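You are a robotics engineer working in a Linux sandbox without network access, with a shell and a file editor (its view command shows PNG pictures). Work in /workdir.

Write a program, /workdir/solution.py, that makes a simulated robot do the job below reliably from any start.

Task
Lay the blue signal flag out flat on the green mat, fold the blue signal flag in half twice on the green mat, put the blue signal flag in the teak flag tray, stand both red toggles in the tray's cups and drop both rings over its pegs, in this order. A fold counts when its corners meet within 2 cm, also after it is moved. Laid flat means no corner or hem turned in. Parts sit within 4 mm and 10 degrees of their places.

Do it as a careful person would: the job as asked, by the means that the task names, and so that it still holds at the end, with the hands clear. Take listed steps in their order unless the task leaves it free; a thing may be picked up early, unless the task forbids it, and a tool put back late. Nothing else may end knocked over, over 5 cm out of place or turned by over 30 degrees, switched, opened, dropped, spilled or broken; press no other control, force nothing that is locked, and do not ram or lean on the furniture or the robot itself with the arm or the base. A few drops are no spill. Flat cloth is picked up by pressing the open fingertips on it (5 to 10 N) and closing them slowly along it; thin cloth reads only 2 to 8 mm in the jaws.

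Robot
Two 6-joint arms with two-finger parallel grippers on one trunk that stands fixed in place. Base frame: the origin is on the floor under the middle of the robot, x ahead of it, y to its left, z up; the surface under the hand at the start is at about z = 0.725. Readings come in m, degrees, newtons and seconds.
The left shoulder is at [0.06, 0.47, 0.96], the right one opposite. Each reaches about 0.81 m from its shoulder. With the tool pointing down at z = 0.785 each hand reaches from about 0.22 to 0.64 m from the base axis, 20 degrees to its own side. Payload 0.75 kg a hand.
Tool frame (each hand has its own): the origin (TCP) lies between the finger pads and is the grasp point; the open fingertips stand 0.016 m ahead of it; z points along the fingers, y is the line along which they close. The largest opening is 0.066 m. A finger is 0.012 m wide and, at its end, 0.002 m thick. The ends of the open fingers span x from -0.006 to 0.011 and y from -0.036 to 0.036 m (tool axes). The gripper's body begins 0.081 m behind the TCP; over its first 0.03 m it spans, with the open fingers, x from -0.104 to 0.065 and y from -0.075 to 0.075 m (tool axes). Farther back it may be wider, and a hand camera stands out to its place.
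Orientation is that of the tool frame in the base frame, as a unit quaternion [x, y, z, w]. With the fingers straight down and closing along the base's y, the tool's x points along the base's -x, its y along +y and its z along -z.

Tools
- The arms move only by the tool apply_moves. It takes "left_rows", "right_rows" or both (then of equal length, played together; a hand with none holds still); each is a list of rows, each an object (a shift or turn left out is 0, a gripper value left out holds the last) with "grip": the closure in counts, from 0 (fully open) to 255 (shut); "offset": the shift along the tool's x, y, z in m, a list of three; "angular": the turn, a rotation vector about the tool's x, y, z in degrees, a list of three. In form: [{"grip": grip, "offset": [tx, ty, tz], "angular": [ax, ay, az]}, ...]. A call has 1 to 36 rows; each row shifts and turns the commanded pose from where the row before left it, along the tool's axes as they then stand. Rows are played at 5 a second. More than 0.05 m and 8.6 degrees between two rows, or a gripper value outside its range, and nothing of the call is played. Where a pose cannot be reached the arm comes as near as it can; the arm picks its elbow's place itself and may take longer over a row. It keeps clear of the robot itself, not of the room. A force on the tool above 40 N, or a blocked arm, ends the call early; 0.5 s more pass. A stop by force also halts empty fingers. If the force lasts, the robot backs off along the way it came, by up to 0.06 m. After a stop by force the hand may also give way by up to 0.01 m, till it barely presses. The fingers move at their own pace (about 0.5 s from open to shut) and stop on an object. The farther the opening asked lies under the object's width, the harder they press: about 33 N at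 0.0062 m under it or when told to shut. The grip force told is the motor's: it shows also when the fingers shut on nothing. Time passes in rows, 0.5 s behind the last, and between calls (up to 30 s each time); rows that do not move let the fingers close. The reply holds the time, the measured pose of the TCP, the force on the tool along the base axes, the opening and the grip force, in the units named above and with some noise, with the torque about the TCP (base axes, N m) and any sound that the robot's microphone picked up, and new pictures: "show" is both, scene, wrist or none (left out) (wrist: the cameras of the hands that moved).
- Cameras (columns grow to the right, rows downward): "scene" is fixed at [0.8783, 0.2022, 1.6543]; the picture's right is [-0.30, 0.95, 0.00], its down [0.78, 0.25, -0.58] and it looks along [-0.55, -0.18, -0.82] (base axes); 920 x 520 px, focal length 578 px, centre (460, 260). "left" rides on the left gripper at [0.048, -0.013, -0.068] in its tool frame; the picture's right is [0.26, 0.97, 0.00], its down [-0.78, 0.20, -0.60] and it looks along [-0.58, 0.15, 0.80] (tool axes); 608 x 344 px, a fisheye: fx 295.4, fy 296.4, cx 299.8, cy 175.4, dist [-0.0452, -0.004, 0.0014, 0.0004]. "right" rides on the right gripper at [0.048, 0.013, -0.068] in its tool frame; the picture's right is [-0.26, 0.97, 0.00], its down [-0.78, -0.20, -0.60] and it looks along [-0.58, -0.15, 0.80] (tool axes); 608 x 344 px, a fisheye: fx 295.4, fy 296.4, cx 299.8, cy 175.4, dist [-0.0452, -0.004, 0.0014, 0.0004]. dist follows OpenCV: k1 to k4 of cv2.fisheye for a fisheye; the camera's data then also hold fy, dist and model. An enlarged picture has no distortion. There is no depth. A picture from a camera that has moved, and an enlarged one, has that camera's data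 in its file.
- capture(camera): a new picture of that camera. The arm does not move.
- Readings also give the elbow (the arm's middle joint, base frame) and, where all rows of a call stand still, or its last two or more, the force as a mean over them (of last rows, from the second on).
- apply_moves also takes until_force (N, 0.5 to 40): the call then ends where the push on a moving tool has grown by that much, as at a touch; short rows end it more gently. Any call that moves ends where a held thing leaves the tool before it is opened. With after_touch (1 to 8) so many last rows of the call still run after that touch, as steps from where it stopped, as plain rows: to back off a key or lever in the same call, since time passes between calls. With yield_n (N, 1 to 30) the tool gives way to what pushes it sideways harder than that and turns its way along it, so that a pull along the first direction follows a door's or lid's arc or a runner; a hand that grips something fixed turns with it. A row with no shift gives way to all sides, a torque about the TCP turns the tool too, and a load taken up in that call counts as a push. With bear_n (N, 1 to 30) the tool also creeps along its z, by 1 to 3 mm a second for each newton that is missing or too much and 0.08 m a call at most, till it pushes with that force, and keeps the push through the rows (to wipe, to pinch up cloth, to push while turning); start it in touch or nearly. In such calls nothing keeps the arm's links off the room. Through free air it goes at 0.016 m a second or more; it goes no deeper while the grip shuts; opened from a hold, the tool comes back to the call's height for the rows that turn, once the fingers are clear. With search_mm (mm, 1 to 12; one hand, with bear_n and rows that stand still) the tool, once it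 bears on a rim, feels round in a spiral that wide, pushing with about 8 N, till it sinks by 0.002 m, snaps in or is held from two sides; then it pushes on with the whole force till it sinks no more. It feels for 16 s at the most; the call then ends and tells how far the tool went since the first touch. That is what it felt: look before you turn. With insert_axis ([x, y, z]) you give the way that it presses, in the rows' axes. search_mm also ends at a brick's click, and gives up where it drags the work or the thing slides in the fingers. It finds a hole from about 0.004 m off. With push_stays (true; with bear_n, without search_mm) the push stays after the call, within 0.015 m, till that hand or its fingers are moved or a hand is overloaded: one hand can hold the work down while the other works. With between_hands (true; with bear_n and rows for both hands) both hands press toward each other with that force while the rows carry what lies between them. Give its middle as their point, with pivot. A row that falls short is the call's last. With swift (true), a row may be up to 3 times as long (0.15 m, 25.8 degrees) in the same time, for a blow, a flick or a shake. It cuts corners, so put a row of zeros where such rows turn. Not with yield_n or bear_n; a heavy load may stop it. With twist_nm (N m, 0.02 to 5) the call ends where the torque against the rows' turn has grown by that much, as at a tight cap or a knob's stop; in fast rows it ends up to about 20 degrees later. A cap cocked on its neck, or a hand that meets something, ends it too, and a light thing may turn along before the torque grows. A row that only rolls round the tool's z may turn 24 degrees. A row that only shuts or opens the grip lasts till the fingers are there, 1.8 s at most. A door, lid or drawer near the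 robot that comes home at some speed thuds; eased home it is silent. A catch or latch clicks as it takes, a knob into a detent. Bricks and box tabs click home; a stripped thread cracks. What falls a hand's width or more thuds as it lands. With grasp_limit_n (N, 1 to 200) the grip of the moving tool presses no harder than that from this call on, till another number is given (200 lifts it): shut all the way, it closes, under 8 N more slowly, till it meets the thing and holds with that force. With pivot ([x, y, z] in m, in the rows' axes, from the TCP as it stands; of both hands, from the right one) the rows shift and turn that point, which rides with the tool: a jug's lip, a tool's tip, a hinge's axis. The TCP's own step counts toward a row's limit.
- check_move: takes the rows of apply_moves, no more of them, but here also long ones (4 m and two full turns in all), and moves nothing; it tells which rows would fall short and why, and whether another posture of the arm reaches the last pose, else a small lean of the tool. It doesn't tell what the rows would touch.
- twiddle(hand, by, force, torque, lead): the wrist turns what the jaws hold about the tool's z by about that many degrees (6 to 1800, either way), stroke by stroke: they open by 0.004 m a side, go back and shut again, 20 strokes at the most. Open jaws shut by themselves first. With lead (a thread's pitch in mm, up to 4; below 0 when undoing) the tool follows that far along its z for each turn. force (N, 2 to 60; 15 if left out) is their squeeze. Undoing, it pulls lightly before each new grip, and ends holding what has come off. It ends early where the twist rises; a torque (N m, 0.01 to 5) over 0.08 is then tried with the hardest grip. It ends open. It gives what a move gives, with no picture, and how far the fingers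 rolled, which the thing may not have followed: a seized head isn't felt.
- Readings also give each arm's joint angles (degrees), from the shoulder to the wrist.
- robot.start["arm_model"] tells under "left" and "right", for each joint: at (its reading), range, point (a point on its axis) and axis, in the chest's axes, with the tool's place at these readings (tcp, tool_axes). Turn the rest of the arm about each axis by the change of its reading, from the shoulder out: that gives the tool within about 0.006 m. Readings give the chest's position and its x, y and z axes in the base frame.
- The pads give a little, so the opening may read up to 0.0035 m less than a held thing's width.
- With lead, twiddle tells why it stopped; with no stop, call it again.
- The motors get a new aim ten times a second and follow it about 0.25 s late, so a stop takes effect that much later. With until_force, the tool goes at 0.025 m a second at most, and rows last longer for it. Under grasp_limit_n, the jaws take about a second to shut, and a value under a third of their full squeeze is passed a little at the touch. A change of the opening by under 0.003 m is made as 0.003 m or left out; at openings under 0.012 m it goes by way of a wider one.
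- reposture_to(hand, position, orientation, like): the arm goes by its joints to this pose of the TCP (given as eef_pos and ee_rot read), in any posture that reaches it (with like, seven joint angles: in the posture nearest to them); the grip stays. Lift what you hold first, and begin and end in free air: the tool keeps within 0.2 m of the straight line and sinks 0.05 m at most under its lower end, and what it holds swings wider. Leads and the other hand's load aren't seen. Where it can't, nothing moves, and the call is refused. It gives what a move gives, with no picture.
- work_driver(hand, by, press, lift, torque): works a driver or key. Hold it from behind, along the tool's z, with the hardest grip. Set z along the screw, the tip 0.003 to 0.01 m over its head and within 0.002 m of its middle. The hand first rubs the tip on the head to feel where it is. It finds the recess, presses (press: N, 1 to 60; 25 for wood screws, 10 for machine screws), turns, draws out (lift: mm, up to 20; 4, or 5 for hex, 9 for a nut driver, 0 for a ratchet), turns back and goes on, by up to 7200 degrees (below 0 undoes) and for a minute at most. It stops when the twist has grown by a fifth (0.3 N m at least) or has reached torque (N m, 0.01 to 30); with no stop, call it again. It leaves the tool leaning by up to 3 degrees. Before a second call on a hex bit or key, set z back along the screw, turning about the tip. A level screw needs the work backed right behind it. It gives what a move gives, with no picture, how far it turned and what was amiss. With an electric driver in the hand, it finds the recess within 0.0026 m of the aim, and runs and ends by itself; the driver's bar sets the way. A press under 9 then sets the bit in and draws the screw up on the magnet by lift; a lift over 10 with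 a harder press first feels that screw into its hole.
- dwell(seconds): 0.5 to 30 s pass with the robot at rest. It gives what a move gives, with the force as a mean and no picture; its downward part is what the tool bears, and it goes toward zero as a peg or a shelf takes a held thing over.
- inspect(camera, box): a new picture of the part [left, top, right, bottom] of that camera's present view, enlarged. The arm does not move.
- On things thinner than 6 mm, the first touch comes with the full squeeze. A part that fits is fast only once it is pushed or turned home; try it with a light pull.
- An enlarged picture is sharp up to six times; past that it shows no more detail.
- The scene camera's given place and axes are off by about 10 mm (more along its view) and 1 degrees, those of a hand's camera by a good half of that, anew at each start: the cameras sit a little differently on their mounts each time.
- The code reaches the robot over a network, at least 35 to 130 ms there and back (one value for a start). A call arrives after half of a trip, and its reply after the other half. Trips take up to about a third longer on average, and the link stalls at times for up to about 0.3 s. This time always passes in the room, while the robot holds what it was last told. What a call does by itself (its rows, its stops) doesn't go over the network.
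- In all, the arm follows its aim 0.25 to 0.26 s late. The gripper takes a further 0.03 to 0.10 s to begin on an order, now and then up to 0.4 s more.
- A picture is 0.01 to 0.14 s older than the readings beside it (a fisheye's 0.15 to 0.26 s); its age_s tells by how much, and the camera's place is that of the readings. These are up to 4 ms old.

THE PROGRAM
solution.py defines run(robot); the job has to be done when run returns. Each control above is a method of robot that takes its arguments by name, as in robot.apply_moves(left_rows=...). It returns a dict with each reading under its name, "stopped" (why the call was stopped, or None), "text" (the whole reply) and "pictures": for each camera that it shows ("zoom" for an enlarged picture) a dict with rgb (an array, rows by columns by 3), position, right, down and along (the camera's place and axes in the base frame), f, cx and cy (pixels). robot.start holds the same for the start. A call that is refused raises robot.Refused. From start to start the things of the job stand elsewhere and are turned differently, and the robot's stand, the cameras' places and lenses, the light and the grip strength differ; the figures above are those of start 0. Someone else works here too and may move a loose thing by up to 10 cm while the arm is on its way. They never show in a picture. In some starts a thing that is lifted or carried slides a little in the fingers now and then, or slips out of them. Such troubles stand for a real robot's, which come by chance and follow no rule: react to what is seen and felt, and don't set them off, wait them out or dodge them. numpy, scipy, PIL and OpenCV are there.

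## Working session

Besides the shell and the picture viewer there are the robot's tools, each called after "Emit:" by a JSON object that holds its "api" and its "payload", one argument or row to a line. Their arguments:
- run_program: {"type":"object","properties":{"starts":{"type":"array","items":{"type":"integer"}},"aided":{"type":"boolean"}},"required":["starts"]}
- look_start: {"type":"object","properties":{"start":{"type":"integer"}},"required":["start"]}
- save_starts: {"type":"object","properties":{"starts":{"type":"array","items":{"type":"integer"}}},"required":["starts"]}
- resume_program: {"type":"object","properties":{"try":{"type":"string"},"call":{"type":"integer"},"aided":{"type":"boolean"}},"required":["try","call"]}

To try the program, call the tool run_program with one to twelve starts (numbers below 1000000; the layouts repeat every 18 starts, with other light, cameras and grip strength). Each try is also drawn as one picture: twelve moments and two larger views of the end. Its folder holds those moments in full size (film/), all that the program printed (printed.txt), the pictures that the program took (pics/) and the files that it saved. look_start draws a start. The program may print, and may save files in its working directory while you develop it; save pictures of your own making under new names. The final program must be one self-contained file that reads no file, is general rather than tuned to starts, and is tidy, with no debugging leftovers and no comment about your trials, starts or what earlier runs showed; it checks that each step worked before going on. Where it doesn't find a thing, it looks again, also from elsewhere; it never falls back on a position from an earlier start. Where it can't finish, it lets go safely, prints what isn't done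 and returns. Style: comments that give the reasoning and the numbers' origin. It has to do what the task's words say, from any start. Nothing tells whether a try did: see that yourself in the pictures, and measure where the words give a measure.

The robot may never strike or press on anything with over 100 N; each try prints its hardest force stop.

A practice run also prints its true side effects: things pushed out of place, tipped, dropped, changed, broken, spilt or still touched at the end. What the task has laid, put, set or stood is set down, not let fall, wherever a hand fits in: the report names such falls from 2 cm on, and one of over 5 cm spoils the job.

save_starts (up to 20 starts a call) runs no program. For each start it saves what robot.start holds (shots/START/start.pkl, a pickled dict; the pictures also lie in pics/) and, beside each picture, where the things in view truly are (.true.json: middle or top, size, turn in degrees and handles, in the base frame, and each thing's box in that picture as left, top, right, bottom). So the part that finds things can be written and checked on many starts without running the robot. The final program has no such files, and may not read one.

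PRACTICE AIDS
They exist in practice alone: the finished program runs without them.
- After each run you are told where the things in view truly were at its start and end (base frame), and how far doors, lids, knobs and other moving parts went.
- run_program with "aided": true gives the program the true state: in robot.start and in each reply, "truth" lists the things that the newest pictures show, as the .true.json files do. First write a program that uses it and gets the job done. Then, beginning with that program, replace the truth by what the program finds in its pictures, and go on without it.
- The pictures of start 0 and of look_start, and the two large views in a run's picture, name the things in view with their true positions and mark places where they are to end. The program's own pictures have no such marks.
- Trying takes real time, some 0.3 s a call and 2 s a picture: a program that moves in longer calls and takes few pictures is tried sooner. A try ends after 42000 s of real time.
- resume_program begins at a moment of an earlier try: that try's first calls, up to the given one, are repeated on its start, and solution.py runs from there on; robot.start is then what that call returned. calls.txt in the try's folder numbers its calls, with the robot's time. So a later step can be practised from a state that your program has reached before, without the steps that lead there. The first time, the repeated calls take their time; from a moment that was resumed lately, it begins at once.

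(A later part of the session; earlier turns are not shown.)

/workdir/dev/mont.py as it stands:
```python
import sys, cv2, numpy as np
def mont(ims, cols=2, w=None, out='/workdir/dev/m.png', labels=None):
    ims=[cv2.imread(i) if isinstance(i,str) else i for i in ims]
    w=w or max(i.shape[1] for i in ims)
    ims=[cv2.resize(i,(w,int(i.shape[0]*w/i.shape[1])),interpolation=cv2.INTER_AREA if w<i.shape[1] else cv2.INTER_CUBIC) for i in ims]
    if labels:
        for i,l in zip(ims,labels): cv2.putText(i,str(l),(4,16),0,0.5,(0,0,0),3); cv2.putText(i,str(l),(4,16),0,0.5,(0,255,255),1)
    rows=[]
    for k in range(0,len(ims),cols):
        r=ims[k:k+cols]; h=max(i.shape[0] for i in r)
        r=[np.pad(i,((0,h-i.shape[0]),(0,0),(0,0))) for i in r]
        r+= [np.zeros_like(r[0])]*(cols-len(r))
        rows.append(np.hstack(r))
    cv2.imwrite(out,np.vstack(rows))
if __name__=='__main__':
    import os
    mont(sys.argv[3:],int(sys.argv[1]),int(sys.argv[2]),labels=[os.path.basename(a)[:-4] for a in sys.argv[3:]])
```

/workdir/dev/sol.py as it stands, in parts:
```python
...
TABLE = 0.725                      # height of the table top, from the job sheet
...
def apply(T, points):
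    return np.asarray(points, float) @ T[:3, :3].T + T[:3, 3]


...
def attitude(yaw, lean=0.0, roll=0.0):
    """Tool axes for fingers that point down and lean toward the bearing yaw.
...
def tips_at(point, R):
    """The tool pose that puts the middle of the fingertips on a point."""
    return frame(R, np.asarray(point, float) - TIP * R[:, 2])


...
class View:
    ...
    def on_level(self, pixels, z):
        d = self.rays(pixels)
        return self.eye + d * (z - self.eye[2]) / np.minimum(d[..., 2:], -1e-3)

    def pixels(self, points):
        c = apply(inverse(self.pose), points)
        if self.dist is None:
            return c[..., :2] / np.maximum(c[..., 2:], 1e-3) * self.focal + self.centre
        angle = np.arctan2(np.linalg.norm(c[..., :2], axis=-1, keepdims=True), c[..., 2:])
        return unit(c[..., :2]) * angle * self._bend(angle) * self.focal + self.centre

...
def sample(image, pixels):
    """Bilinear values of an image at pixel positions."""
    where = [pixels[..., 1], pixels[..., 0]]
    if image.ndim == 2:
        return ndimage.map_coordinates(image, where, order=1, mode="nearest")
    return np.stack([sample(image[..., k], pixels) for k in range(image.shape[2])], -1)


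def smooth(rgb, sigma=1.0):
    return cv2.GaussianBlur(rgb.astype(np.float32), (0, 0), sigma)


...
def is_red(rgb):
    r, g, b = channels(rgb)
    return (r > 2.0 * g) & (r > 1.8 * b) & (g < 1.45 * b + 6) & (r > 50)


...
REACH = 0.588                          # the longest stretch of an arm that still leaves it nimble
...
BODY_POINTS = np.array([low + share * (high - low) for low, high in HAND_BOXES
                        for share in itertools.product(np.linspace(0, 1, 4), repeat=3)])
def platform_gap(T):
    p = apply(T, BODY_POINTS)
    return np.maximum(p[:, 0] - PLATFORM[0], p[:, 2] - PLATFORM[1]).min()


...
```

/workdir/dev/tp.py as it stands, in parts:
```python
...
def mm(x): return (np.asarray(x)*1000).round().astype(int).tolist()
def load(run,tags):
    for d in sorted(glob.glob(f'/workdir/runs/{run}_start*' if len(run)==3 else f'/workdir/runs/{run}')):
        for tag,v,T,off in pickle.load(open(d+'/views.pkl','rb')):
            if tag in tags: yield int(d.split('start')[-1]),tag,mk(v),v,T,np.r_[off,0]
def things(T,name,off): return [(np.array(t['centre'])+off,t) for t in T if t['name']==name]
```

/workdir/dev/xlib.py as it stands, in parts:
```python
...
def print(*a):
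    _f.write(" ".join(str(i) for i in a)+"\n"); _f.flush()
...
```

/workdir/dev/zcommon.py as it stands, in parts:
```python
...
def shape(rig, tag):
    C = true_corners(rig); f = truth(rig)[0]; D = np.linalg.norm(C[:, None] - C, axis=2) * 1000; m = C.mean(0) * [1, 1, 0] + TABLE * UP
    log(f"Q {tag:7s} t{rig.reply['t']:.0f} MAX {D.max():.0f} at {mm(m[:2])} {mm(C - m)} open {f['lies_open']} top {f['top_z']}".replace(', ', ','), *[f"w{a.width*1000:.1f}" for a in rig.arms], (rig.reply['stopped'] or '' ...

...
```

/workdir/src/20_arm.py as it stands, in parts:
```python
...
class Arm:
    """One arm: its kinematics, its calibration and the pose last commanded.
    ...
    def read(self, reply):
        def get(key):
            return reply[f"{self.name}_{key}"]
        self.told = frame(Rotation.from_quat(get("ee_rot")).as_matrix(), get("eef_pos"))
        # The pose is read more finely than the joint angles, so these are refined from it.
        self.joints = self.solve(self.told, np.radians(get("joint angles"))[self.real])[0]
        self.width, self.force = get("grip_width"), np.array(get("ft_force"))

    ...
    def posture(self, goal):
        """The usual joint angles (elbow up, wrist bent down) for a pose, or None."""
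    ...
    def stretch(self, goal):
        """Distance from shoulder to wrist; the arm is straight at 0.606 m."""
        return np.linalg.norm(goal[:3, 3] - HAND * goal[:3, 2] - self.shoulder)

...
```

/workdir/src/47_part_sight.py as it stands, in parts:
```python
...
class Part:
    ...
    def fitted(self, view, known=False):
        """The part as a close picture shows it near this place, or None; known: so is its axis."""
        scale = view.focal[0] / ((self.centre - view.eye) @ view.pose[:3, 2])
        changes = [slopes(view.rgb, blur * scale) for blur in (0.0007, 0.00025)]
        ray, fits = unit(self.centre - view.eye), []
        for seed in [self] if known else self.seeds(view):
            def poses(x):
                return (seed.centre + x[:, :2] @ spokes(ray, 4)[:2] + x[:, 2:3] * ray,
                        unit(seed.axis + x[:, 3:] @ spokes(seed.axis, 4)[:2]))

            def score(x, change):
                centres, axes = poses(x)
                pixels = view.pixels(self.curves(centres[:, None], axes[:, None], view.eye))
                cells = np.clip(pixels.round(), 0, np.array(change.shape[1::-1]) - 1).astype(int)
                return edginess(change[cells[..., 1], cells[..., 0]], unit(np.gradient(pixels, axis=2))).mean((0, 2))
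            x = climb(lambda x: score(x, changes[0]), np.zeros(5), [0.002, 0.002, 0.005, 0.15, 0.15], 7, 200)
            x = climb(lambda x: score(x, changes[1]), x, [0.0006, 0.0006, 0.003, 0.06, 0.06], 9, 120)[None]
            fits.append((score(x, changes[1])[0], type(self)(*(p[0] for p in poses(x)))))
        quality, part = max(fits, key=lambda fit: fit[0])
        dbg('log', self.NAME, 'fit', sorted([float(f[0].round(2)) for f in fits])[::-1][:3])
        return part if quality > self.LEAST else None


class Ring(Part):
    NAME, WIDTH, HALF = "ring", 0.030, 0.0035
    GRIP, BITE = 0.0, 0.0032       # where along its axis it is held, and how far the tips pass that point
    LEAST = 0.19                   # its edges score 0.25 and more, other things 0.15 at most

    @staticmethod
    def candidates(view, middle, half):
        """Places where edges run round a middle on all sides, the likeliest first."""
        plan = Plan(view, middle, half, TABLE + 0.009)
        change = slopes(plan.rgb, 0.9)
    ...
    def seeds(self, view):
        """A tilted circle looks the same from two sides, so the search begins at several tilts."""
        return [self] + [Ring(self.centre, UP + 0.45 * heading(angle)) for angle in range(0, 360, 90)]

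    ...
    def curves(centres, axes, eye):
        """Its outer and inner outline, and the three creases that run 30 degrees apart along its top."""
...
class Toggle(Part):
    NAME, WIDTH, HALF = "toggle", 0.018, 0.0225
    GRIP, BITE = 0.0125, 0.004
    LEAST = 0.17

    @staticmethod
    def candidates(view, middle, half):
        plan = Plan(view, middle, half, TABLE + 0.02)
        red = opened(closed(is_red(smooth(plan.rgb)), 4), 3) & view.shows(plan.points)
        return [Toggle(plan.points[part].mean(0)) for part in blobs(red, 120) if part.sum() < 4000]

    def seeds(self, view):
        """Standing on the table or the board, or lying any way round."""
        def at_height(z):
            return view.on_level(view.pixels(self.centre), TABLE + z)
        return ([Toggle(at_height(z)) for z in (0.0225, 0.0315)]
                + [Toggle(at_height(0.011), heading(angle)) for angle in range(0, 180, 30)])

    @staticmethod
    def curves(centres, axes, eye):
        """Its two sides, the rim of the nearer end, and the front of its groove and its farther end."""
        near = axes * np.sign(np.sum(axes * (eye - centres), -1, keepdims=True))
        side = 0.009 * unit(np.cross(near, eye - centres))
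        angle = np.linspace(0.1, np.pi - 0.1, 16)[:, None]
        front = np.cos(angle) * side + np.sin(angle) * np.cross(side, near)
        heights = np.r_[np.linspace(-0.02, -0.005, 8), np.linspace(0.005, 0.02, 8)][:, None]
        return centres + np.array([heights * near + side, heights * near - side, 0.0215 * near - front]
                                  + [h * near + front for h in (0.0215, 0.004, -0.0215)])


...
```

```bash
cd /workdir; cat src/46_tray_sight.py dev/devtools.py dev/tp.py /tmp/a.py
```

```text
# ---------------------------------------------------------------- seeing rigid things

class Outline:
    """The rim of a mask in a picture, as points where its rays meet the table."""

    def __init__(self, view, mask, is_ground, depth=0.0):
        """Only those rims count behind which the mask goes on for the given depth."""
        p, n = edges(smooth(255 * mask, 1.2), 25)
        size = np.array(mask.shape[::-1])
        keep = np.all((p > 5) & (p < size - 6), axis=1) & is_ground(sample(smooth(view.rgb), p - 4 * n))
        points = view.on_level(p, TABLE)
        if depth:
            along = unit(view.on_level(p + n[:, ::-1] * [-1, 1], TABLE) - points)
            keep &= sample(mask * 1.0, view.pixels(points + depth * np.cross(UP, along))) > 0.5
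        self.points = points[keep][::2, :2]
        self.eye = view.eye

    def misses(self, body):
        """How far each point lies outside the shadow that a convex body casts from the camera."""
        shadow = self.eye + (body - self.eye) * ((TABLE - self.eye[2]) / (body[:, 2:] - self.eye[2]))
        hull = shadow[cv2.convexHull(shadow[:, :2].astype(np.float32), returnPoints=False)[:, 0], :2]
        normals = unit((np.roll(hull, -1, 0) - hull)[:, ::-1] * [1, -1])
        return (self.points @ normals.T - np.sum(hull * normals, 1)).max(1)


def fit_body(outlines, body, guess, scales):
    """The numbers for which body(numbers) fits the outlines, and the share of points that agree."""
    def misses(x):
        return np.concatenate([o.misses(body(x)) for o in outlines])
    x = np.array(guess, float)
    if len(misses(x)) < 15:
        return x, 0.0
    for scale in scales:
        x = least_squares(misses, x, loss="cauchy", f_scale=scale, x_scale="jac", max_nfev=25).x
    return x, np.mean(np.abs(misses(x)) < 2 * scales[-1])


def box_corners(low, high):
    return np.array(list(itertools.product(*zip(low, high))), float)


class Tray:
    """The tray's place: middle x, y and turn. Its axes are ahead (away from its ledge) and left.

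    All its measures were taken from close pictures.
    """
    BODY = np.vstack([box_corners([-0.0925, -0.125, 0], [0.1425, 0.125, 0.032]),
                      box_corners([-0.1425, -0.123, 0], [-0.0925, 0.123, 0.006])])
    FLOOR = 0.006                  # the top of its floor and of its ledge
    INSIDE = np.array([0.025, 0.0, FLOOR])
    HALF_INSIDE = np.array([0.1115, 0.119])
    CUPS = np.array([[-0.1155, 0.033, 0.022], [-0.1155, 0.093, 0.022]])
    PEGS = np.array([[-0.1155, -0.093, 0.030], [-0.1155, -0.033, 0.030]])

    def __init__(self, place):
        self.place = np.array(place, float)
        self.pose = frame(turn(UP * self.place[2]), at(self.place, TABLE))
        self.yaw = np.degrees(self.place[2])

    def world(self, points):
        return apply(self.pose, points)

    def seen(self, views):
        """The tray as these pictures show it near this place, or None."""
        def is_ground(rgb):
            return ~is_wood(rgb) & (is_green(rgb) | (rgb.min(-1) > 70))
        outlines = []
        for view in views:
            wood = opened(closed(is_wood(smooth(view.rgb)), 2), 2)
            # The table has a wooden rim too, but that is narrower than 35 mm.
            outline = Outline(view, wood, is_ground, 0.035)
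            outline.points = outline.points[np.abs(outline.misses(self.world(self.BODY))) < 0.11]
            outlines.append(outline)
        place, share = fit_body(outlines, lambda x: Tray(x).world(self.BODY), self.place,
                                (0.03, 0.008, 0.002))
        return Tray(place) if share > 0.45 else None


def wooden_things(view):
    """The plan points of each wooden thing on the table, the largest first."""
    plan = Plan(view, (0.47, 0.0), np.array([0.28, 0.6]), TABLE + 0.01, 0.003)
    wood = opened(closed(is_wood(smooth(plan.rgb)), 2), 6)
    return [plan.points[part] for part in blobs(wood, 600)]


def rough_tray(view):
    things = wooden_things(view)
    # The tray covers 0.07 m2, four times as much as the board.
    if not things or len(things[0]) * 0.003 ** 2 < 0.027:
        return None
    middle, _, angle = cv2.minAreaRect(things[0][:, :2].astype(np.float32))
    return Tray([*middle, np.radians(wrapped(angle, 90))]).seen([view])
import pickle, os, time, traceback
np.set_printoptions(suppress=True,linewidth=200,precision=4)
_f=open("log.txt","w")
def log(*a):
    _f.write(" ".join(str(i) for i in a)+"\n"); _f.flush()
def thing(r,name): return [t for t in r.get('truth',[]) if t['name']==name]
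def logflag(rig,tag=''):
    f=thing(rig.reply,'blue signal flag')
    if f: f=f[0]; log('   flag',tag,f['own_corners'],'open',f['lies_open'],'top',f['top_z'])
    return f
def logarm(rig,tag,goals=None):
    for a in goals or rig.arms:
        log(f"{tag:9s}{a.name[0]} t{rig.reply['t']:.1f} tip",tips_of(a.pose).round(4),'err',((tips_of(a.pose)-tips_of(goals[a]))*1000).round(1) if goals else '','F',a.force,'w',a.width,rig.reply[a.name+'_grasp_force'],rig.reply['stopped'] or '')
def save_cal(rig,mat,name='cal.pkl'):
    pickle.dump(dict(bal=[c.balance for c in [rig.scene]+rig.arms],fingers=[a.fingers for a in rig.arms],mat=mat.place,scene=rig.scene.mount,arms={a.name:(a.offsets,a.mount,a.command,a.grip) for a in rig.arms}),open(name,'wb'))
def load_cal(rig,name,cmd=False):
    d=pickle.load(open(name,'rb')); rig.scene.mount=d['scene']
    for c,b in zip([rig.scene]+rig.arms,d['bal']): c.balance=b
    for a,f in zip(rig.arms,d['fingers']): a.fingers=f
    for a in rig.arms:
        a.offsets,a.mount=d['arms'][a.name][:2]
        if cmd: a.command,a.grip=d['arms'][a.name][2:]
    return Mat(*d['mat'])

_n=[0]
def snap(rig,tag,c=(0.42,0.02),half=0.26,z=TABLE):
    P=rig.scene_view.pixels(np.array([[c[0]+a*half*0.8,c[1]+b*half,z] for a in(-1,1) for b in(-1,1)]))
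    v=rig.look(rig.scene,np.r_[np.maximum(P.min(0),0),np.minimum(P.max(0),[919,519])])
    keep(v,tag); return v
def keep(v,tag):
    _n[0]+=1; cv2.imwrite(f's{_n[0]:02d}_{tag}.jpg',np.clip(v.rgb[...,::-1],0,255).astype(np.uint8))
START=int(os.getcwd().split('start')[-1].split('_')[0])
VIEWS=[]; DEV=dict(off=np.zeros(2))
def pack(v): return dict(rgb=np.clip(v.rgb,0,255).astype(np.uint8),focal=v.focal,centre=v.centre,dist=v.dist,pose=v.pose,who=v.owner.name,tool=getattr(v.owner,'pose',None),width=getattr(v.owner,'width',None))
def mm(x): return (np.asarray(x)*1000).round().astype(int).tolist()
def truth(rig,name='blue signal flag'):
    if rig.reply.get('truth'): DEV['truth']=rig.reply['truth']
    return [t for t in DEV.get('truth',[]) if t['name']==name]
def true_corners(rig):
    f=truth(rig); return np.array(f[0]['own_corners'])+np.r_[DEV['off'],0] if f else None
def dbg(kind,*a):
    if kind=='log': return log('  ',*a)
    if kind=='reach':
        e=np.linalg.norm(tips_of(a[0].chain(a[2])[0])-tips_of(a[1]))
        if e>0.002: log('   UNREACHED',a[0].name,mm(e),mm(tips_of(a[1])),np.degrees(a[2]).round())
        return
    rig=a[0]; t=f"t{rig.reply['t']:.0f}"
    if kind=='state':
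        C=true_corners(rig); s=''
        if C is not None:
            f=truth(rig)[0]; D=np.linalg.norm(C[:,None]-C,axis=2)*1000
            s=f"C {mm(C-UP*TABLE)} d03 {D[0,3]:.0f} d12 {D[1,2]:.0f} MAX {D.max():.0f} open {f['lies_open']} top {f['top_z']}".replace(', ',',')
        log(f"S {a[1]:8s}",t,*[f"{x.name[0]}{mm(tips_of(x.pose)-UP*TABLE)}w{x.width*1000:.1f}".replace(', ',',') for x in a[2]],s,(rig.reply['stopped'] or '')[:50])
    elif kind=='stroke': log('     stroke',*[f"{x.name[0]} {np.degrees(np.arcsin(x.pose[2,1])-a[2][x]):.2f} z{(tips_of(x.pose)[2]-TABLE)*1000:.1f} F{x.force[2]:.0f} w{x.width*1000:.1f} |" for x in a[1]],(rig.reply['stopped'] or '')[:50])
    elif kind=='keep':
        truth(rig)
        for v in a[2:]: keep(v,a[1]+v.owner.name[0]); VIEWS.append((a[1],pack(v),DEV.get('truth'),DEV['off']))
    elif kind=='zoom': dbg('keep',rig,a[1],rig.look(a[2],(120,0,480,220)))
    elif kind=='wrist': dbg('keep',rig,a[1],rig.look(a[2]))
    elif kind=='corners':
        C=true_corners(rig)
        log('   V',a[1],*[None if c is None else mm((c.point-(0 if C is None else C[i]))[:2]) for i,c in enumerate(a[2])])
    elif kind=='upper':
        C=true_corners(rig); arm,c,g=a[1:]; i=0 if c.inward[1]<0 else 1
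        log('   V upper',arm.name[0],None if g is None else mm(g),'' if C is None else f"true {mm([(C[3-i]-c.point)@c.along,(C[3-i]-c.point)@c.inward])} corner err {mm((c.point-C[i])[:2])}")
    elif kind=='tray':
        T=truth(rig,'teak flag tray'); log('   V tray',t,mm(a[1].place[:2]),round(a[1].yaw,1),'' if not T else f"err {mm(a[1].place[:2]-T[0]['centre'][:2]-DEV['off'])} {a[1].yaw-T[0]['yaw']-90:.1f}")
    elif kind=='arm': x=a[2]; log(f"   A {a[1]:8s}",t,x.name[0],((tips_of(x.pose)-UP*TABLE)*1000).round(1),f"w{x.width*1000:.1f}",'F',x.force,(rig.reply['stopped'] or '')[:60],*a[3:])
    elif kind in globals(): globals()[kind](*a)
def begin(robot):
    """fresh start or resumed try"""
    path=f'/workdir/dev/cal/{START}.pkl'
    if robot.start['t']>1:
        s0=pickle.load(open('/workdir/shots/0/start.pkl','rb'))
        for k in ('arm_model','chest axes','chest position'): robot.start.setdefault(k,s0[k])
    rig=Rig(robot)
    if os.path.exists(path) and (robot.start['t']>1 or DEV.get('cached',True)):
        mat=load_cal(rig,path)
        for x in rig.arms: x.grip=255*(1-x.width/JAW)
    else:
        mat=calibrate(rig); save_cal(rig,mat)
    import json
    T=json.load(open(f'/workdir/shots/{START%18}/pics/000_scene.true.json'))['things']
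    DEV['off']=mat.place[:2]-[t for t in T if t['name']=='green mat'][0]['top'][:2]
    return rig,mat
def guarded(f):
    def run(robot):
        try: f(robot)
        except Trouble as e: log('TROUBLE',e); print('TROUBLE',e)
        except Exception: log(traceback.format_exc()); print('CRASH')
        finally: pickle.dump(VIEWS,open('views.pkl','wb'))
    return run
import sys,glob,pickle,time,re,json; sys.path.insert(0,'/workdir/dev')
from mont import mont
exec('\n\n'.join(open(f).read() for f in sorted(glob.glob('/workdir/src/*.py'))))
NOTE=[]
def dbg(kind,*a):
    if kind=='log': NOTE.append(' '.join(map(str,a)).replace('np.float64',''))
def note():
    s='; '.join(NOTE); NOTE.clear(); return s
def mk(d):
    v=View.__new__(View); v.rgb=d['rgb'].astype(np.float32); v.focal=d['focal']; v.centre=d['centre']; v.dist=d['dist']; v.pose=d['pose']; v.eye=v.pose[:3,3]; return v
np.set_printoptions(suppress=True,linewidth=200,precision=3)
def mm(x): return (np.asarray(x)*1000).round().astype(int).tolist()
def load(run,tags):
    for d in sorted(glob.glob(f'/workdir/runs/{run}_start*' if len(run)==3 else f'/workdir/runs/{run}')):
        for tag,v,T,off in pickle.load(open(d+'/views.pkl','rb')):
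            if tag in tags: yield int(d.split('start')[-1]),tag,mk(v),v,T,np.r_[off,0]
def things(T,name,off): return [(np.array(t['centre'])+off,t) for t in T if t['name']==name]
exec(open('/workdir/dev/tp.py').read())
for s,tag,v,d,T,off in load('040',('look','lookz','hover','hoverz','held','heldz')):
    if tag[-1]!='z': whole=v; continue
    c=v.on_level(np.array(v.rgb.shape[1::-1])/2,TABLE+0.02 if tag!='heldz' else tips_of(d['tool'])[2]-0.005)
    p,t=min(things(T,'halyard ring',off)+things(T,'flag toggle',off),key=lambda a:np.linalg.norm(a[0]-c))
    K=Ring if t['name']=='halyard ring' else Toggle
    if K is Ring and tag!='lookz': continue
    t0=time.time(); g=K(p+[0.002,0.001,0.002]) if tag!='lookz' else (K.candidates(whole,p,0.04) or [K(p)])[0]; r=g.fitted(v,tag!='lookz')
    print(s,tag,K.NAME,*(('fit',((r.centre-p)*1000).round(1),f"tilt {r.tilt:.0f}/{t['tilt']}"+(f" dir {wrapped(bearing(r.axis)-t['yaw']-90,180):.0f}" if t['tilt']>80 else '')) if r else ['NONE']),note()[-18:],f'{time.time()-t0:.1f}s',*([(apply(inverse(d['tool']),r.centre)*1000).round(1)] if r and tag=='heldz' else []))
    if K is Ring and s<219: Toggle(p).fitted(v); print('  false toggle',note())
    if K is Toggle and s<219 and tag=='lookz': Ring(p).fitted(v); print('  false ring',note())
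```

```bash
cd /workdir; time python3 /tmp/a.py 2>&1 | grep toggle | grep -v false
```

```text
216 lookz toggle fit [-1.6  0.5  0.6] tilt 0/0 [0.34, 0.34, 0.12] 0.7s
216 lookz toggle fit [-0.6  0.1  0.1] tilt 0/0 [0.29, 0.29, 0.12] 0.6s
216 hoverz toggle fit [-1.8  0.6  0. ] tilt 0/0 toggle fit [0.35] 0.1s
216 heldz toggle fit [-1.7  0.7 -0.9] tilt 1/1 toggle fit [0.38] 0.1s [-3.3  0.2 18.4]
217 lookz toggle fit [-2.2  0.   3.5] tilt 88/90 dir 0 [0.28, 0.28, 0.28] 0.6s
217 lookz toggle fit [-1.3  0.3  2.3] tilt 88/90 dir 0 [0.28, 0.28, 0.27] 0.7s
218 lookz toggle fit [-5.4 -2.2  0.3] tilt 0/0 [0.34, 0.34, 0.11] 0.7s
218 lookz toggle fit [-0.1 -0.4  1.3] tilt 10/0 [0.26, 0.26, 0.11] 0.7s
218 hoverz toggle fit [ 0.8  2.6 -0.3] tilt 20/0 toggle fit [0.26] 0.1s
218 heldz toggle fit [-5.8 -1.6  0.6] tilt 0/1 toggle fit [0.39] 0.1s [ 8.7 -0.6 22.4]
218 heldz toggle NONE toggle fit [0.07] 0.1s
219 lookz toggle fit [-2.9 -0.5  3.3] tilt 87/90 dir -0 [0.27, 0.27, 0.25] 0.7s
219 lookz toggle fit [1.4 0.3 1. ] tilt 9/0 [0.26, 0.26, 0.17] 0.6s
219 hoverz toggle fit [0.  0.9 2.3] tilt 10/0 toggle fit [0.24] 0.1s
219 heldz toggle fit [-1.7  0.6 -0.1] tilt 1/1 toggle fit [0.38] 0.1s [ 6.5  0.2 23.2]
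220 lookz toggle fit [-0.2  0.2  2.2] tilt 0/0 [0.29, 0.29, 0.13] 0.7s
220 lookz toggle fit [ 0.4 -0.1  0. ] tilt 0/0  [0.31, 0.3, 0.15] 0.7s
220 hoverz toggle fit [-0.2  0.7  0.9] tilt 0/0 toggle fit [0.3] 0.1s
220 heldz toggle fit [-0.5  0.9  0.3] tilt 0/1 toggle fit [0.35] 0.1s [ 2.1  1.1 24.2]
221 lookz toggle fit [ 1.4  0.5 -0.1] tilt 0/0 [0.34, 0.33, 0.13] 0.7s
221 lookz toggle fit [ 0.9  0.2 -0.6] tilt 0/0 [0.29, 0.29, 0.12] 0.6s
221 hoverz toggle fit [1.2 0.7 0.2] tilt 0/0 toggle fit [0.35] 0.1s
221 heldz toggle fit [ 4.4  1.6 -3.3] tilt 4/0 toggle fit [0.36] 0.1s [-8.4  0.2 21.3]
222 lookz toggle fit [-0.3  1.3  3. ] tilt 88/90 dir -1 [0.28, 0.28, 0.27] 0.6s
222 lookz toggle fit [0.4 0.9 2.2] tilt 88/90 dir -0 [0.28, 0.28, 0.22] 0.6s
223 lookz toggle fit [4.7 3.  1.2] tilt 11/0 [0.29, 0.28, 0.12] 0.6s
223 lookz toggle fit [0.8 1.3 0.6] tilt 0/0 [0.29, 0.25, 0.11] 0.6s
223 hoverz toggle fit [1.5 1.4 0.3] tilt 0/0 toggle fit [0.34] 0.1s
223 heldz toggle fit [1.2 0.8 1.1] tilt 1/1 toggle fit [0.38] 0.1s [ 4.1  0.1 26.8]
224 lookz toggle fit [-1.5 -0.2  0.8] tilt 0/0 [0.32, 0.32, 0.12] 0.6s
224 lookz toggle fit [-0.7 -0.2  0.4] tilt 0/0 [0.32, 0.32, 0.13] 0.6s
224 hoverz toggle fit [0.5 0.9 3.5] tilt 11/0 toggle fit [0.26] 0.1s
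224 heldz toggle fit [-2.1  0.3  0.3] tilt 0/0 toggle fit [0.37] 0.1s [ 1.7  0.5 21.8]
228 lookz toggle fit [-2.2 -0.4  1.9] tilt 0/0  [0.3, 0.26, 0.13] 0.6s
228 lookz toggle fit [-1.8 -0.9  0.7] tilt 0/0 t [0.3, 0.3, 0.15] 0.7s
228 hoverz toggle fit [-1.   0.2  3.8] tilt 10/0 toggle fit [0.25] 0.1s
228 heldz toggle fit [-2.4 -0.8  1. ] tilt 1/1 toggle fit [0.35] 0.1s [ 5.9  0.7 23. ]
230 lookz toggle fit [-2.3  0.2  0. ] tilt 0/0 [0.33, 0.32, 0.14] 0.7s
230 lookz toggle fit [-2.  -1.8 -0.2] tilt 87/90 dir 1 [0.26, 0.26, 0.21] 0.6s
230 hoverz toggle fit [-2.4  0.3 -0.1] tilt 0/0 toggle fit [0.33] 0.1s
230 heldz toggle fit [-2.5 -0.6 -0.2] tilt 0/1 toggle fit [0.34] 0.1s [ 4.1 -0.1 22.9]
232 lookz toggle fit [-3.7 -0.5  1.4] tilt 0/0 [0.33, 0.33, 0.13] 0.7s
232 lookz toggle fit [-4.7 -1.2  6.8] tilt 83/90 dir 2  [0.25, 0.25, 0.2] 0.7s
232 hoverz toggle fit [-1.5  0.3  2.8] tilt 12/0 toggle fit [0.27] 0.1s
232 heldz toggle fit [-5.1 -0.   1. ] tilt 1/1 toggle fit [0.38] 0.1s [ 5.2  0.6 21.8]
real	0m39.803s
user	0m38.891s
sys	0m0.825s
```

```bash
cd /workdir; cat > /tmp/b.py <<'EOF'
exec(open('/workdir/dev/tp.py').read())
fs=[]
for s,tag,v,d,T,off in load('040',('look','lookz','hover','hoverz')):
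    if tag[-1]!='z': whole=v; continue
    if (s,tag) not in [(218,'hoverz'),(219,'hoverz'),(224,'hoverz'),(216,'hoverz'),(232,'lookz'),(223,'lookz')]: continue
    c=v.on_level(np.array(v.rgb.shape[1::-1])/2,TABLE+0.02)
    p,t=min(things(T,'halyard ring',off)+things(T,'flag toggle',off),key=lambda a:np.linalg.norm(a[0]-c))
    if t['name']=='halyard ring': continue
    g=Toggle(p+[0.002,0.001,0.002]) if tag!='lookz' else (Toggle.candidates(whole,p,0.04) or [Toggle(p)])[0]; r=g.fitted(v,tag!='lookz')
    im=np.clip(v.rgb[...,::-1],0,255).astype(np.uint8).copy()
    for q in v.pixels(Toggle.curves(r.centre[None,None],r.axis[None,None],v.eye)).reshape(-1,2): cv2.circle(im,tuple(q.round().astype(int)),1,(0,255,0),-1)
    f=f'/tmp/t{len(fs)}.png'; cv2.imwrite(f,im); fs.append(f); print(s,tag,im.shape,r.tilt)
import os; os.system('python3 dev/mont.py 4 480 '+' '.join(fs))
EOF
python3 /tmp/b.py
```

```text
216 hoverz (608, 608, 3) 0.20416563399267562
218 hoverz (608, 608, 3) 20.318464029972727
219 hoverz (608, 608, 3) 9.60984247893472
223 lookz (608, 608, 3) 10.774298761468756
223 lookz (608, 608, 3) 0.2998438506401357
224 hoverz (608, 608, 3) 11.158973873385467
232 lookz (608, 608, 3) 0.16600933108968574
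232 lookz (608, 608, 3) 82.92841719207485
```

View /workdir/dev/m.png

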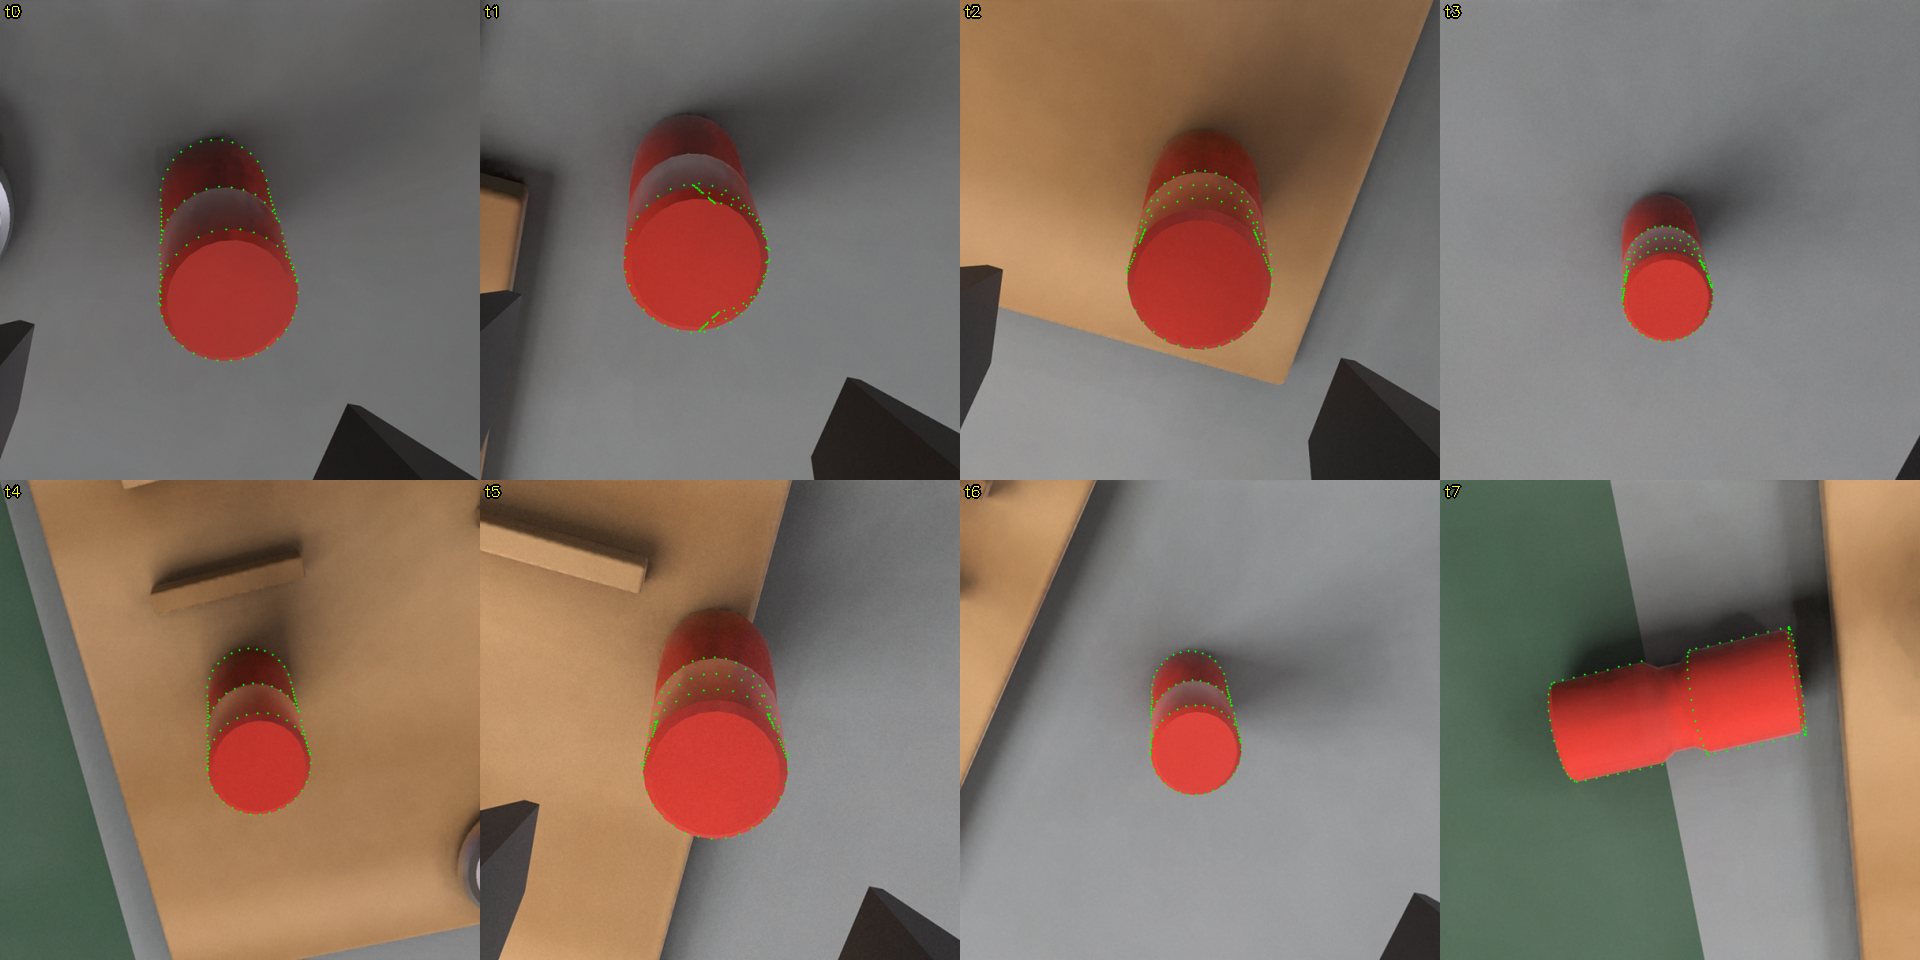

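```bash
cd /workdir; python3 - <<'EOF'
p='src/47_part_sight.py'; s=open(p).read()
s=s.replace("""        for seed in [self] if known else self.seeds(view):
""","""        # A search with a free tilt may take one edge for another, so the expected tilt is tried too.
        for seed, sway in itertools.product([self] if known else self.seeds(view), (0.015, 0.15)):
""")
s=s.replace("[0.002, 0.002, 0.005, 0.15, 0.15], 7, 200)","[0.002, 0.002, 0.005, sway, sway], 7, 200)")
s=s.replace("[0.0006, 0.0006, 0.003, 0.06, 0.06], 9, 120)","[0.0006, 0.0006, 0.003, 0.04, 0.04], 9, 120)")
s=s.replace("""        return part if quality > self.LEAST else None
""","""        red = is_red(sample(smooth(view.rgb), view.pixels(part.centre + np.outer([-0.7, 0.7], self.HALF * part.axis))))
        return part if quality > self.LEAST and red.any() == self.RED else None
""")
s=s.replace('''NAME, WIDTH, HALF = "ring", 0.030, 0.0035''','''NAME, WIDTH, HALF, RED = "ring", 0.030, 0.0035, False''')
s=s.replace('''NAME, WIDTH, HALF = "toggle", 0.018, 0.0225''','''NAME, WIDTH, HALF, RED = "toggle", 0.018, 0.0225, True''')
open(p,'w').write(s)
EOF
time python3 /tmp/a.py 2>&1 | cut -c1-110
```

```text
216 lookz toggle fit [-1.6  0.5  0.3] tilt 0/0 [0.34, 0.34, 0.34] 1.1s
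  false ring ring fit [0.13, 0.13, 0.13]
216 lookz toggle fit [-0.6  0.1  0. ] tilt 0/0 [0.29, 0.29, 0.29] 1.0s
  false ring ring fit [0.12, 0.12, 0.11]
216 lookz ring fit [-1.5  0.2 -0.6] tilt 31/32 t [0.4, 0.4, 0.39] 0.8s
  false toggle toggle fit [0.36, 0.34, 0.33]
216 lookz ring fit [-0.7  0.2 -0.5] tilt 2/0 [0.29, 0.29, 0.29] 1.0s
  false toggle toggle fit [0.23, 0.23, 0.21]
216 hoverz toggle fit [-1.8  0.7  0.1] tilt 0/0 e fit [0.35, 0.35] 0.2s
216 heldz toggle fit [-1.7  0.7 -0.9] tilt 1/1 e fit [0.38, 0.38] 0.1s [-3.2  0.2 18.4]
217 lookz toggle fit [-2.3  0.   3.6] tilt 88/90 dir 0 [0.28, 0.28, 0.28] 0.9s
  false ring ring fit [0.09, 0.09, 0.09]
217 lookz toggle fit [-1.3  0.3  2.2] tilt 88/90 dir 0 [0.28, 0.28, 0.28] 1.0s
  false ring ring fit [0.09, 0.09, 0.09]
217 lookz ring fit [-0.1  0.2  0.8] tilt 1/0  [0.31, 0.31, 0.3] 0.9s
  false toggle toggle fit [0.25, 0.25, 0.24]
217 lookz ring fit [-0.2 -0.3 -0.3] tilt 1/0 [0.26, 0.26, 0.26] 0.9s
  false toggle toggle fit [0.21, 0.2, 0.19]
218 lookz toggle fit [-5.4 -2.2  0.2] tilt 0/0 [0.34, 0.34, 0.34] 1.0s
  false ring ring fit [0.14, 0.14, 0.13]
218 lookz toggle fit [-3.  -0.3  0.4] tilt 0/0 [0.31, 0.31, 0.27] 1.0s
  false ring ring fit [0.13, 0.13, 0.12]
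218 lookz ring fit [-4.5 -1.7 -0.1] tilt 0/0 [0.37, 0.36, 0.36] 0.9s
  false toggle toggle fit [0.26, 0.26, 0.26]
218 lookz ring fit [-3.5 -1.1  0. ] tilt 1/0 [0.32, 0.32, 0.31] 0.9s
  false toggle toggle fit [0.21, 0.21, 0.21]
218 hoverz toggle fit [-5.4 -2.2  0.5] tilt 0/0 e fit [0.34, 0.26] 0.2s
218 heldz toggle fit [-5.9 -1.6  0.8] tilt 0/1 le fit [0.4, 0.39] 0.2s [ 8.7 -0.6 22.2]
218 heldz toggle NONE e fit [0.07, 0.06] 0.2s
219 lookz toggle fit [-2.9 -0.5  3.3] tilt 88/90 dir -0 [0.27, 0.27, 0.27] 1.1s
219 lookz toggle fit [-1.2  0.9 -0.2] tilt 0/0 t [0.3, 0.3, 0.26] 1.0s
219 lookz ring fit [-2.1 -0.   0.7] tilt 1/0 [0.31, 0.31, 0.31] 0.9s
219 lookz ring fit [-1.2 -0.8  0.1] tilt 1/0 [0.28, 0.28, 0.28] 0.8s
219 hoverz toggle fit [-2.2  0.7  0.2] tilt 0/0 e fit [0.31, 0.25] 0.1s
219 heldz toggle fit [-1.7  0.6  0. ] tilt 1/1 e fit [0.38, 0.37] 0.1s [ 6.5  0.2 23.1]
220 lookz toggle fit [-0.2  0.2  2.1] tilt 0/0 [0.29, 0.29, 0.29] 0.9s
220 lookz toggle fit [ 0.4 -0.1  0.1] tilt 0/0 [0.31, 0.31, 0.31] 0.9s
220 lookz ring fit [-0.5  1.   1.2] tilt 2/0 it [0.3, 0.3, 0.3] 0.8s
220 lookz ring fit [ 0.7 -1.2  1.1] tilt 1/0 [0.25, 0.25, 0.25] 0.8s
220 hoverz toggle fit [-0.2  0.7  0.9] tilt 0/0 gle fit [0.3, 0.3] 0.1s
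220 heldz toggle fit [-0.6  0.9  0.3] tilt 0/1 e fit [0.35, 0.35] 0.1s [ 2.1  1.1 24.2]
221 lookz toggle fit [ 1.4  0.6 -0. ] tilt 0/0 [0.34, 0.34, 0.34] 1.0s
221 lookz toggle fit [ 0.9  0.2 -0.6] tilt 0/0 [0.29, 0.29, 0.29] 1.0s
221 lookz ring fit [ 1.2  0.2 -0. ] tilt 1/0 [0.31, 0.31, 0.31] 0.9s
221 lookz ring fit [ 1.  -0.1 -0.7] tilt 27/26 [0.33, 0.32, 0.32] 0.9s
221 hoverz toggle fit [1.2 0.7 0.2] tilt 0/0 e fit [0.35, 0.35] 0.1s
221 heldz toggle fit [ 2.3  1.1 -0.6] tilt 0/0 e fit [0.37, 0.37] 0.2s [-6.2 -0.2 18.6]
222 lookz toggle fit [-0.3  1.3  3.1] tilt 88/90 dir -1 [0.28, 0.28, 0.28] 1.1s
222 lookz toggle fit [0.3 0.9 2.3] tilt 88/90 dir -0 [0.28, 0.28, 0.28] 1.3s
222 lookz ring fit [1.6 0.5 0.8] tilt 0/0 [0.33, 0.33, 0.33] 1.1s
222 lookz ring fit [ 1.  -0.1  0.2] tilt 0/0 [0.27, 0.27, 0.27] 1.1s
223 lookz toggle fit [ 2.1  1.3 -0.1] tilt 0/0 [0.33, 0.33, 0.28] 1.1s
223 lookz toggle fit [1.  1.3 0. ] tilt 0/0 [0.29, 0.29, 0.29] 1.2s
223 lookz ring fit [1.3 0.7 0.4] tilt 1/0 [0.33, 0.33, 0.33] 1.0s
223 lookz ring fit [ 2.   1.1 -0.2] tilt 2/0 [0.32, 0.32, 0.32] 1.1s
223 hoverz toggle fit [1.4 1.4 0.3] tilt 0/0 e fit [0.34, 0.34] 0.2s
223 heldz toggle fit [1.2 0.8 1. ] tilt 1/1 e fit [0.38, 0.38] 0.2s [ 4.1  0.1 26.8]
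224 lookz toggle fit [-1.5 -0.2  0.9] tilt 0/0 [0.32, 0.32, 0.32] 1.2s
224 lookz toggle fit [-0.7 -0.2  0.5] tilt 0/0 [0.32, 0.32, 0.32] 1.2s
224 lookz ring fit [-1.9 -0.8  1.9] tilt 0/0 [0.29, 0.29, 0.22] 1.2s
224 lookz ring fit [-0.4 -1.3 -0.4] tilt 31/31 [0.29, 0.29, 0.29] 1.1s
224 hoverz toggle fit [-2.2  0.5  1.6] tilt 0/0 e fit [0.33, 0.27] 0.2s
224 heldz toggle fit [-2.1  0.3  0.3] tilt 0/0 e fit [0.37, 0.37] 0.2s [ 1.7  0.5 21.8]
228 lookz toggle fit [-2.2 -0.4  1.8] tilt 0/0 t [0.3, 0.3, 0.26] 1.2s
228 lookz toggle fit [-1.9 -0.9  0.7] tilt 0/0 it [0.3, 0.3, 0.3] 1.3s
228 lookz ring fit [-2.9 -0.3  0.8] tilt 1/0 [0.36, 0.36, 0.36] 1.2s
228 lookz ring fit [-2.3 -0.8  0.9] tilt 0/0 [0.33, 0.33, 0.33] 1.2s
228 hoverz toggle fit [-2.9 -0.9  1.7] tilt 0/0 e fit [0.31, 0.25] 0.2s
228 heldz toggle fit [-2.4 -0.8  1.1] tilt 1/1 e fit [0.35, 0.34] 0.2s [ 5.9  0.6 23. ]
230 lookz toggle fit [-2.2  0.2 -0.2] tilt 0/0 [0.33, 0.33, 0.33] 1.3s
230 lookz toggle fit [-2.1 -1.8 -0. ] tilt 88/90 dir 1 [0.26, 0.26, 0.25] 1.4s
230 lookz ring fit [-2.2 -0.2  1.2] tilt 2/0 it [0.3, 0.3, 0.3] 1.2s
230 lookz ring fit [-2.5 -0.8 -0.9] tilt 18/18 [0.33, 0.33, 0.33] 1.1s
230 hoverz toggle fit [-2.4  0.3  0. ] tilt 0/0 e fit [0.33, 0.33] 0.2s
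230 heldz toggle fit [-2.5 -0.6 -0.1] tilt 0/1 e fit [0.35, 0.35] 0.2s [ 4.1 -0.1 22.8]
232 lookz toggle fit [-3.6 -0.4  1.2] tilt 0/0 [0.33, 0.33, 0.33] 1.3s
232 lookz toggle fit [-4.7 -1.2  6.7] tilt 83/90 dir 2 [0.25, 0.25, 0.25] 1.3s
232 lookz ring fit [-3.9 -1.1  0.8] tilt 23/23 [0.35, 0.35, 0.35] 1.1s
232 lookz ring fit [-2.9 -1.3  0.4] tilt 2/0 it [0.3, 0.3, 0.3] 1.1s
232 hoverz toggle fit [-4.4 -0.4  1. ] tilt 0/0 e fit [0.35, 0.27] 0.2s
232 heldz toggle fit [-5.1 -0.   1. ] tilt 1/1 e fit [0.38, 0.37] 0.2s [ 5.1  0.6 21.9]
real	1m6.712s
user	1m6.056s
sys	0m0.649s
```

```bash
cd /workdir; cat > /tmp/c.py <<'EOF'
exec(open('/workdir/dev/tp.py').read())
s0=pickle.load(open('/workdir/shots/0/start.pkl','rb'))
R=Arm('right',s0); L=Arm('left',s0)
for arm,lean,z in ((R,-35,0.005),(R,55,0.033),(R,0,0.003),(L,0,0.003),(R,-40,0.005),(R,50,0.033)):
  print(arm.name,lean)
  for yaw in range(-180,180,20):
    T=tips_at([0.31,0,TABLE+z],attitude(yaw,lean)); q=arm.posture(T)
    if arm.stretch(T)<REACH and platform_gap(T)>0.01: print('  ',yaw,round(arm.stretch(T),3),round(platform_gap(T),3),'low',mm(apply(T,BODY_POINTS)[:,2].min()-TABLE),None if q is None else np.degrees(q).round())
EOF
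python3 /tmp/c.py
```

```text
right -35
   -120 0.412 0.018 low 32 [ 63.  40. 105. -96.   1. -82.]
   -100 0.42 0.04 low 32 [ 57.  41. 103.  77.  13.  84.]
   -80 0.445 0.06 low 32 [52. 43. 97. 62. 29. 79.]
   -60 0.481 0.079 low 32 [49. 48. 86. 50. 45. 73.]
   -40 0.524 0.103 low 32 [49. 55. 72. 41. 62. 66.]
   -20 0.566 0.117 low 32 [49. 63. 53. 33. 79. 58.]
right 55
   80 0.377 0.036 low 28 [  53.   40.  114.  138.   33. -159.]
   100 0.415 0.065 low 28 [  47.   44.  105.  100.   42. -141.]
   120 0.47 0.093 low 28 [  43.   50.   89.   74.   56. -130.]
   140 0.531 0.125 low 28 [  43.   59.   69.   57.   74. -125.]
right 0
   -180 0.533 0.02 low 85 [  62.   52.   68.   -0.   59. -118.]
   -160 0.533 0.018 low 85 [  62.   52.   68.   -0.   59. -138.]
   -140 0.533 0.029 low 85 [  62.   52.   68.   -0.   59. -158.]
   -120 0.533 0.05 low 85 None
   -100 0.533 0.05 low 85 [ 62.  52.  68.   0.  59. 162.]
   -80 0.533 0.05 low 85 [ 62.  52.  68.   0.  59. 142.]
   -60 0.533 0.05 low 85 [ 62.  52.  68.   0.  59. 122.]
   -40 0.533 0.06 low 85 [ 62.  52.  68.   0.  59. 102.]
   -20 0.533 0.062 low 85 [62. 52. 68.  0. 60. 82.]
   0 0.533 0.067 low 85 [62. 52. 68.  0. 60. 62.]
   20 0.533 0.062 low 85 [62. 52. 68.  0. 60. 42.]
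   40 0.533 0.06 low 85 [62. 52. 68.  0. 60. 22.]
   60 0.533 0.05 low 85 [62. 52. 68. -0. 60.  2.]
   80 0.533 0.05 low 85 [ 62.  52.  68.  -0.  60. -18.]
   100 0.533 0.05 low 85 [ 62.  52.  68.  -0.  60. -38.]
   120 0.533 0.05 low 85 [ 62.  52.  68.  -0.  60. -58.]
   140 0.533 0.029 low 85 [ 62.  52.  68.  -0.  60. -78.]
   160 0.533 0.018 low 85 [ 62.  52.  68.  -0.  59. -98.]
left 0
   -180 0.533 0.02 low 85 [  62.   52.   68.   -0.   59. -118.]
   -160 0.533 0.018 low 85 [ 62.  52.  68.  -0.  59. -98.]
   -140 0.533 0.029 low 85 [ 62.  52.  68.  -0.  59. -78.]
   -120 0.533 0.05 low 85 [ 62.  52.  68.  -0.  59. -58.]
   -100 0.533 0.05 low 85 [ 62.  52.  68.  -0.  60. -38.]
   -80 0.533 0.05 low 85 [ 62.  52.  68.  -0.  60. -18.]
   -60 0.533 0.05 low 85 [62. 52. 68.  0. 60.  2.]
   -40 0.533 0.06 low 85 [62. 52. 68.  0. 60. 22.]
   -20 0.533 0.062 low 85 [62. 52. 68.  0. 60. 42.]
   0 0.533 0.067 low 85 [62. 52. 68.  0. 59. 62.]
   20 0.533 0.062 low 85 [62. 52. 68.  0. 59. 82.]
   40 0.533 0.06 low 85 [ 62.  52.  68.   0.  59. 102.]
   60 0.533 0.05 low 85 [ 62.  52.  68.   0.  59. 122.]
   80 0.533 0.05 low 85 [ 62.  52.  68.   0.  59. 142.]
   100 0.533 0.05 low 85 [ 62.  52.  68.   0.  59. 162.]
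   120 0.533 0.05 low 85 None
   140 0.533 0.029 low 85 [  62.   52.   68.   -0.   59. -158.]
   160 0.533 0.018 low 85 [  62.   52.   68.   -0.   59. -138.]
right -40
   -120 0.399 0.016 low 19 None
   -100 0.408 0.038 low 19 [ 56.  41. 107. 107.  16.  53.]
   -80 0.436 0.061 low 19 [51. 44. 99. 75. 30. 65.]
   -60 0.478 0.082 low 19 [48. 49. 87. 57. 47. 65.]
   -40 0.526 0.109 low 19 [47. 56. 71. 46. 64. 62.]
   -20 0.572 0.125 low 19 [48. 66. 49. 37. 83. 57.]
right 50
   60 0.373 0.011 low 37 None
   80 0.384 0.037 low 37 [  54.   38.  113.  131.   26. -151.]
   100 0.42 0.064 low 37 [  48.   42.  104.   92.   37. -132.]
   120 0.471 0.09 low 37 [  45.   48.   89.   68.   53. -125.]
   140 0.528 0.12 low 37 [  44.   57.   70.   53.   71. -123.]
   160 0.583 0.134 low 37 [  46.   69.   43.   44.   93. -123.]
```

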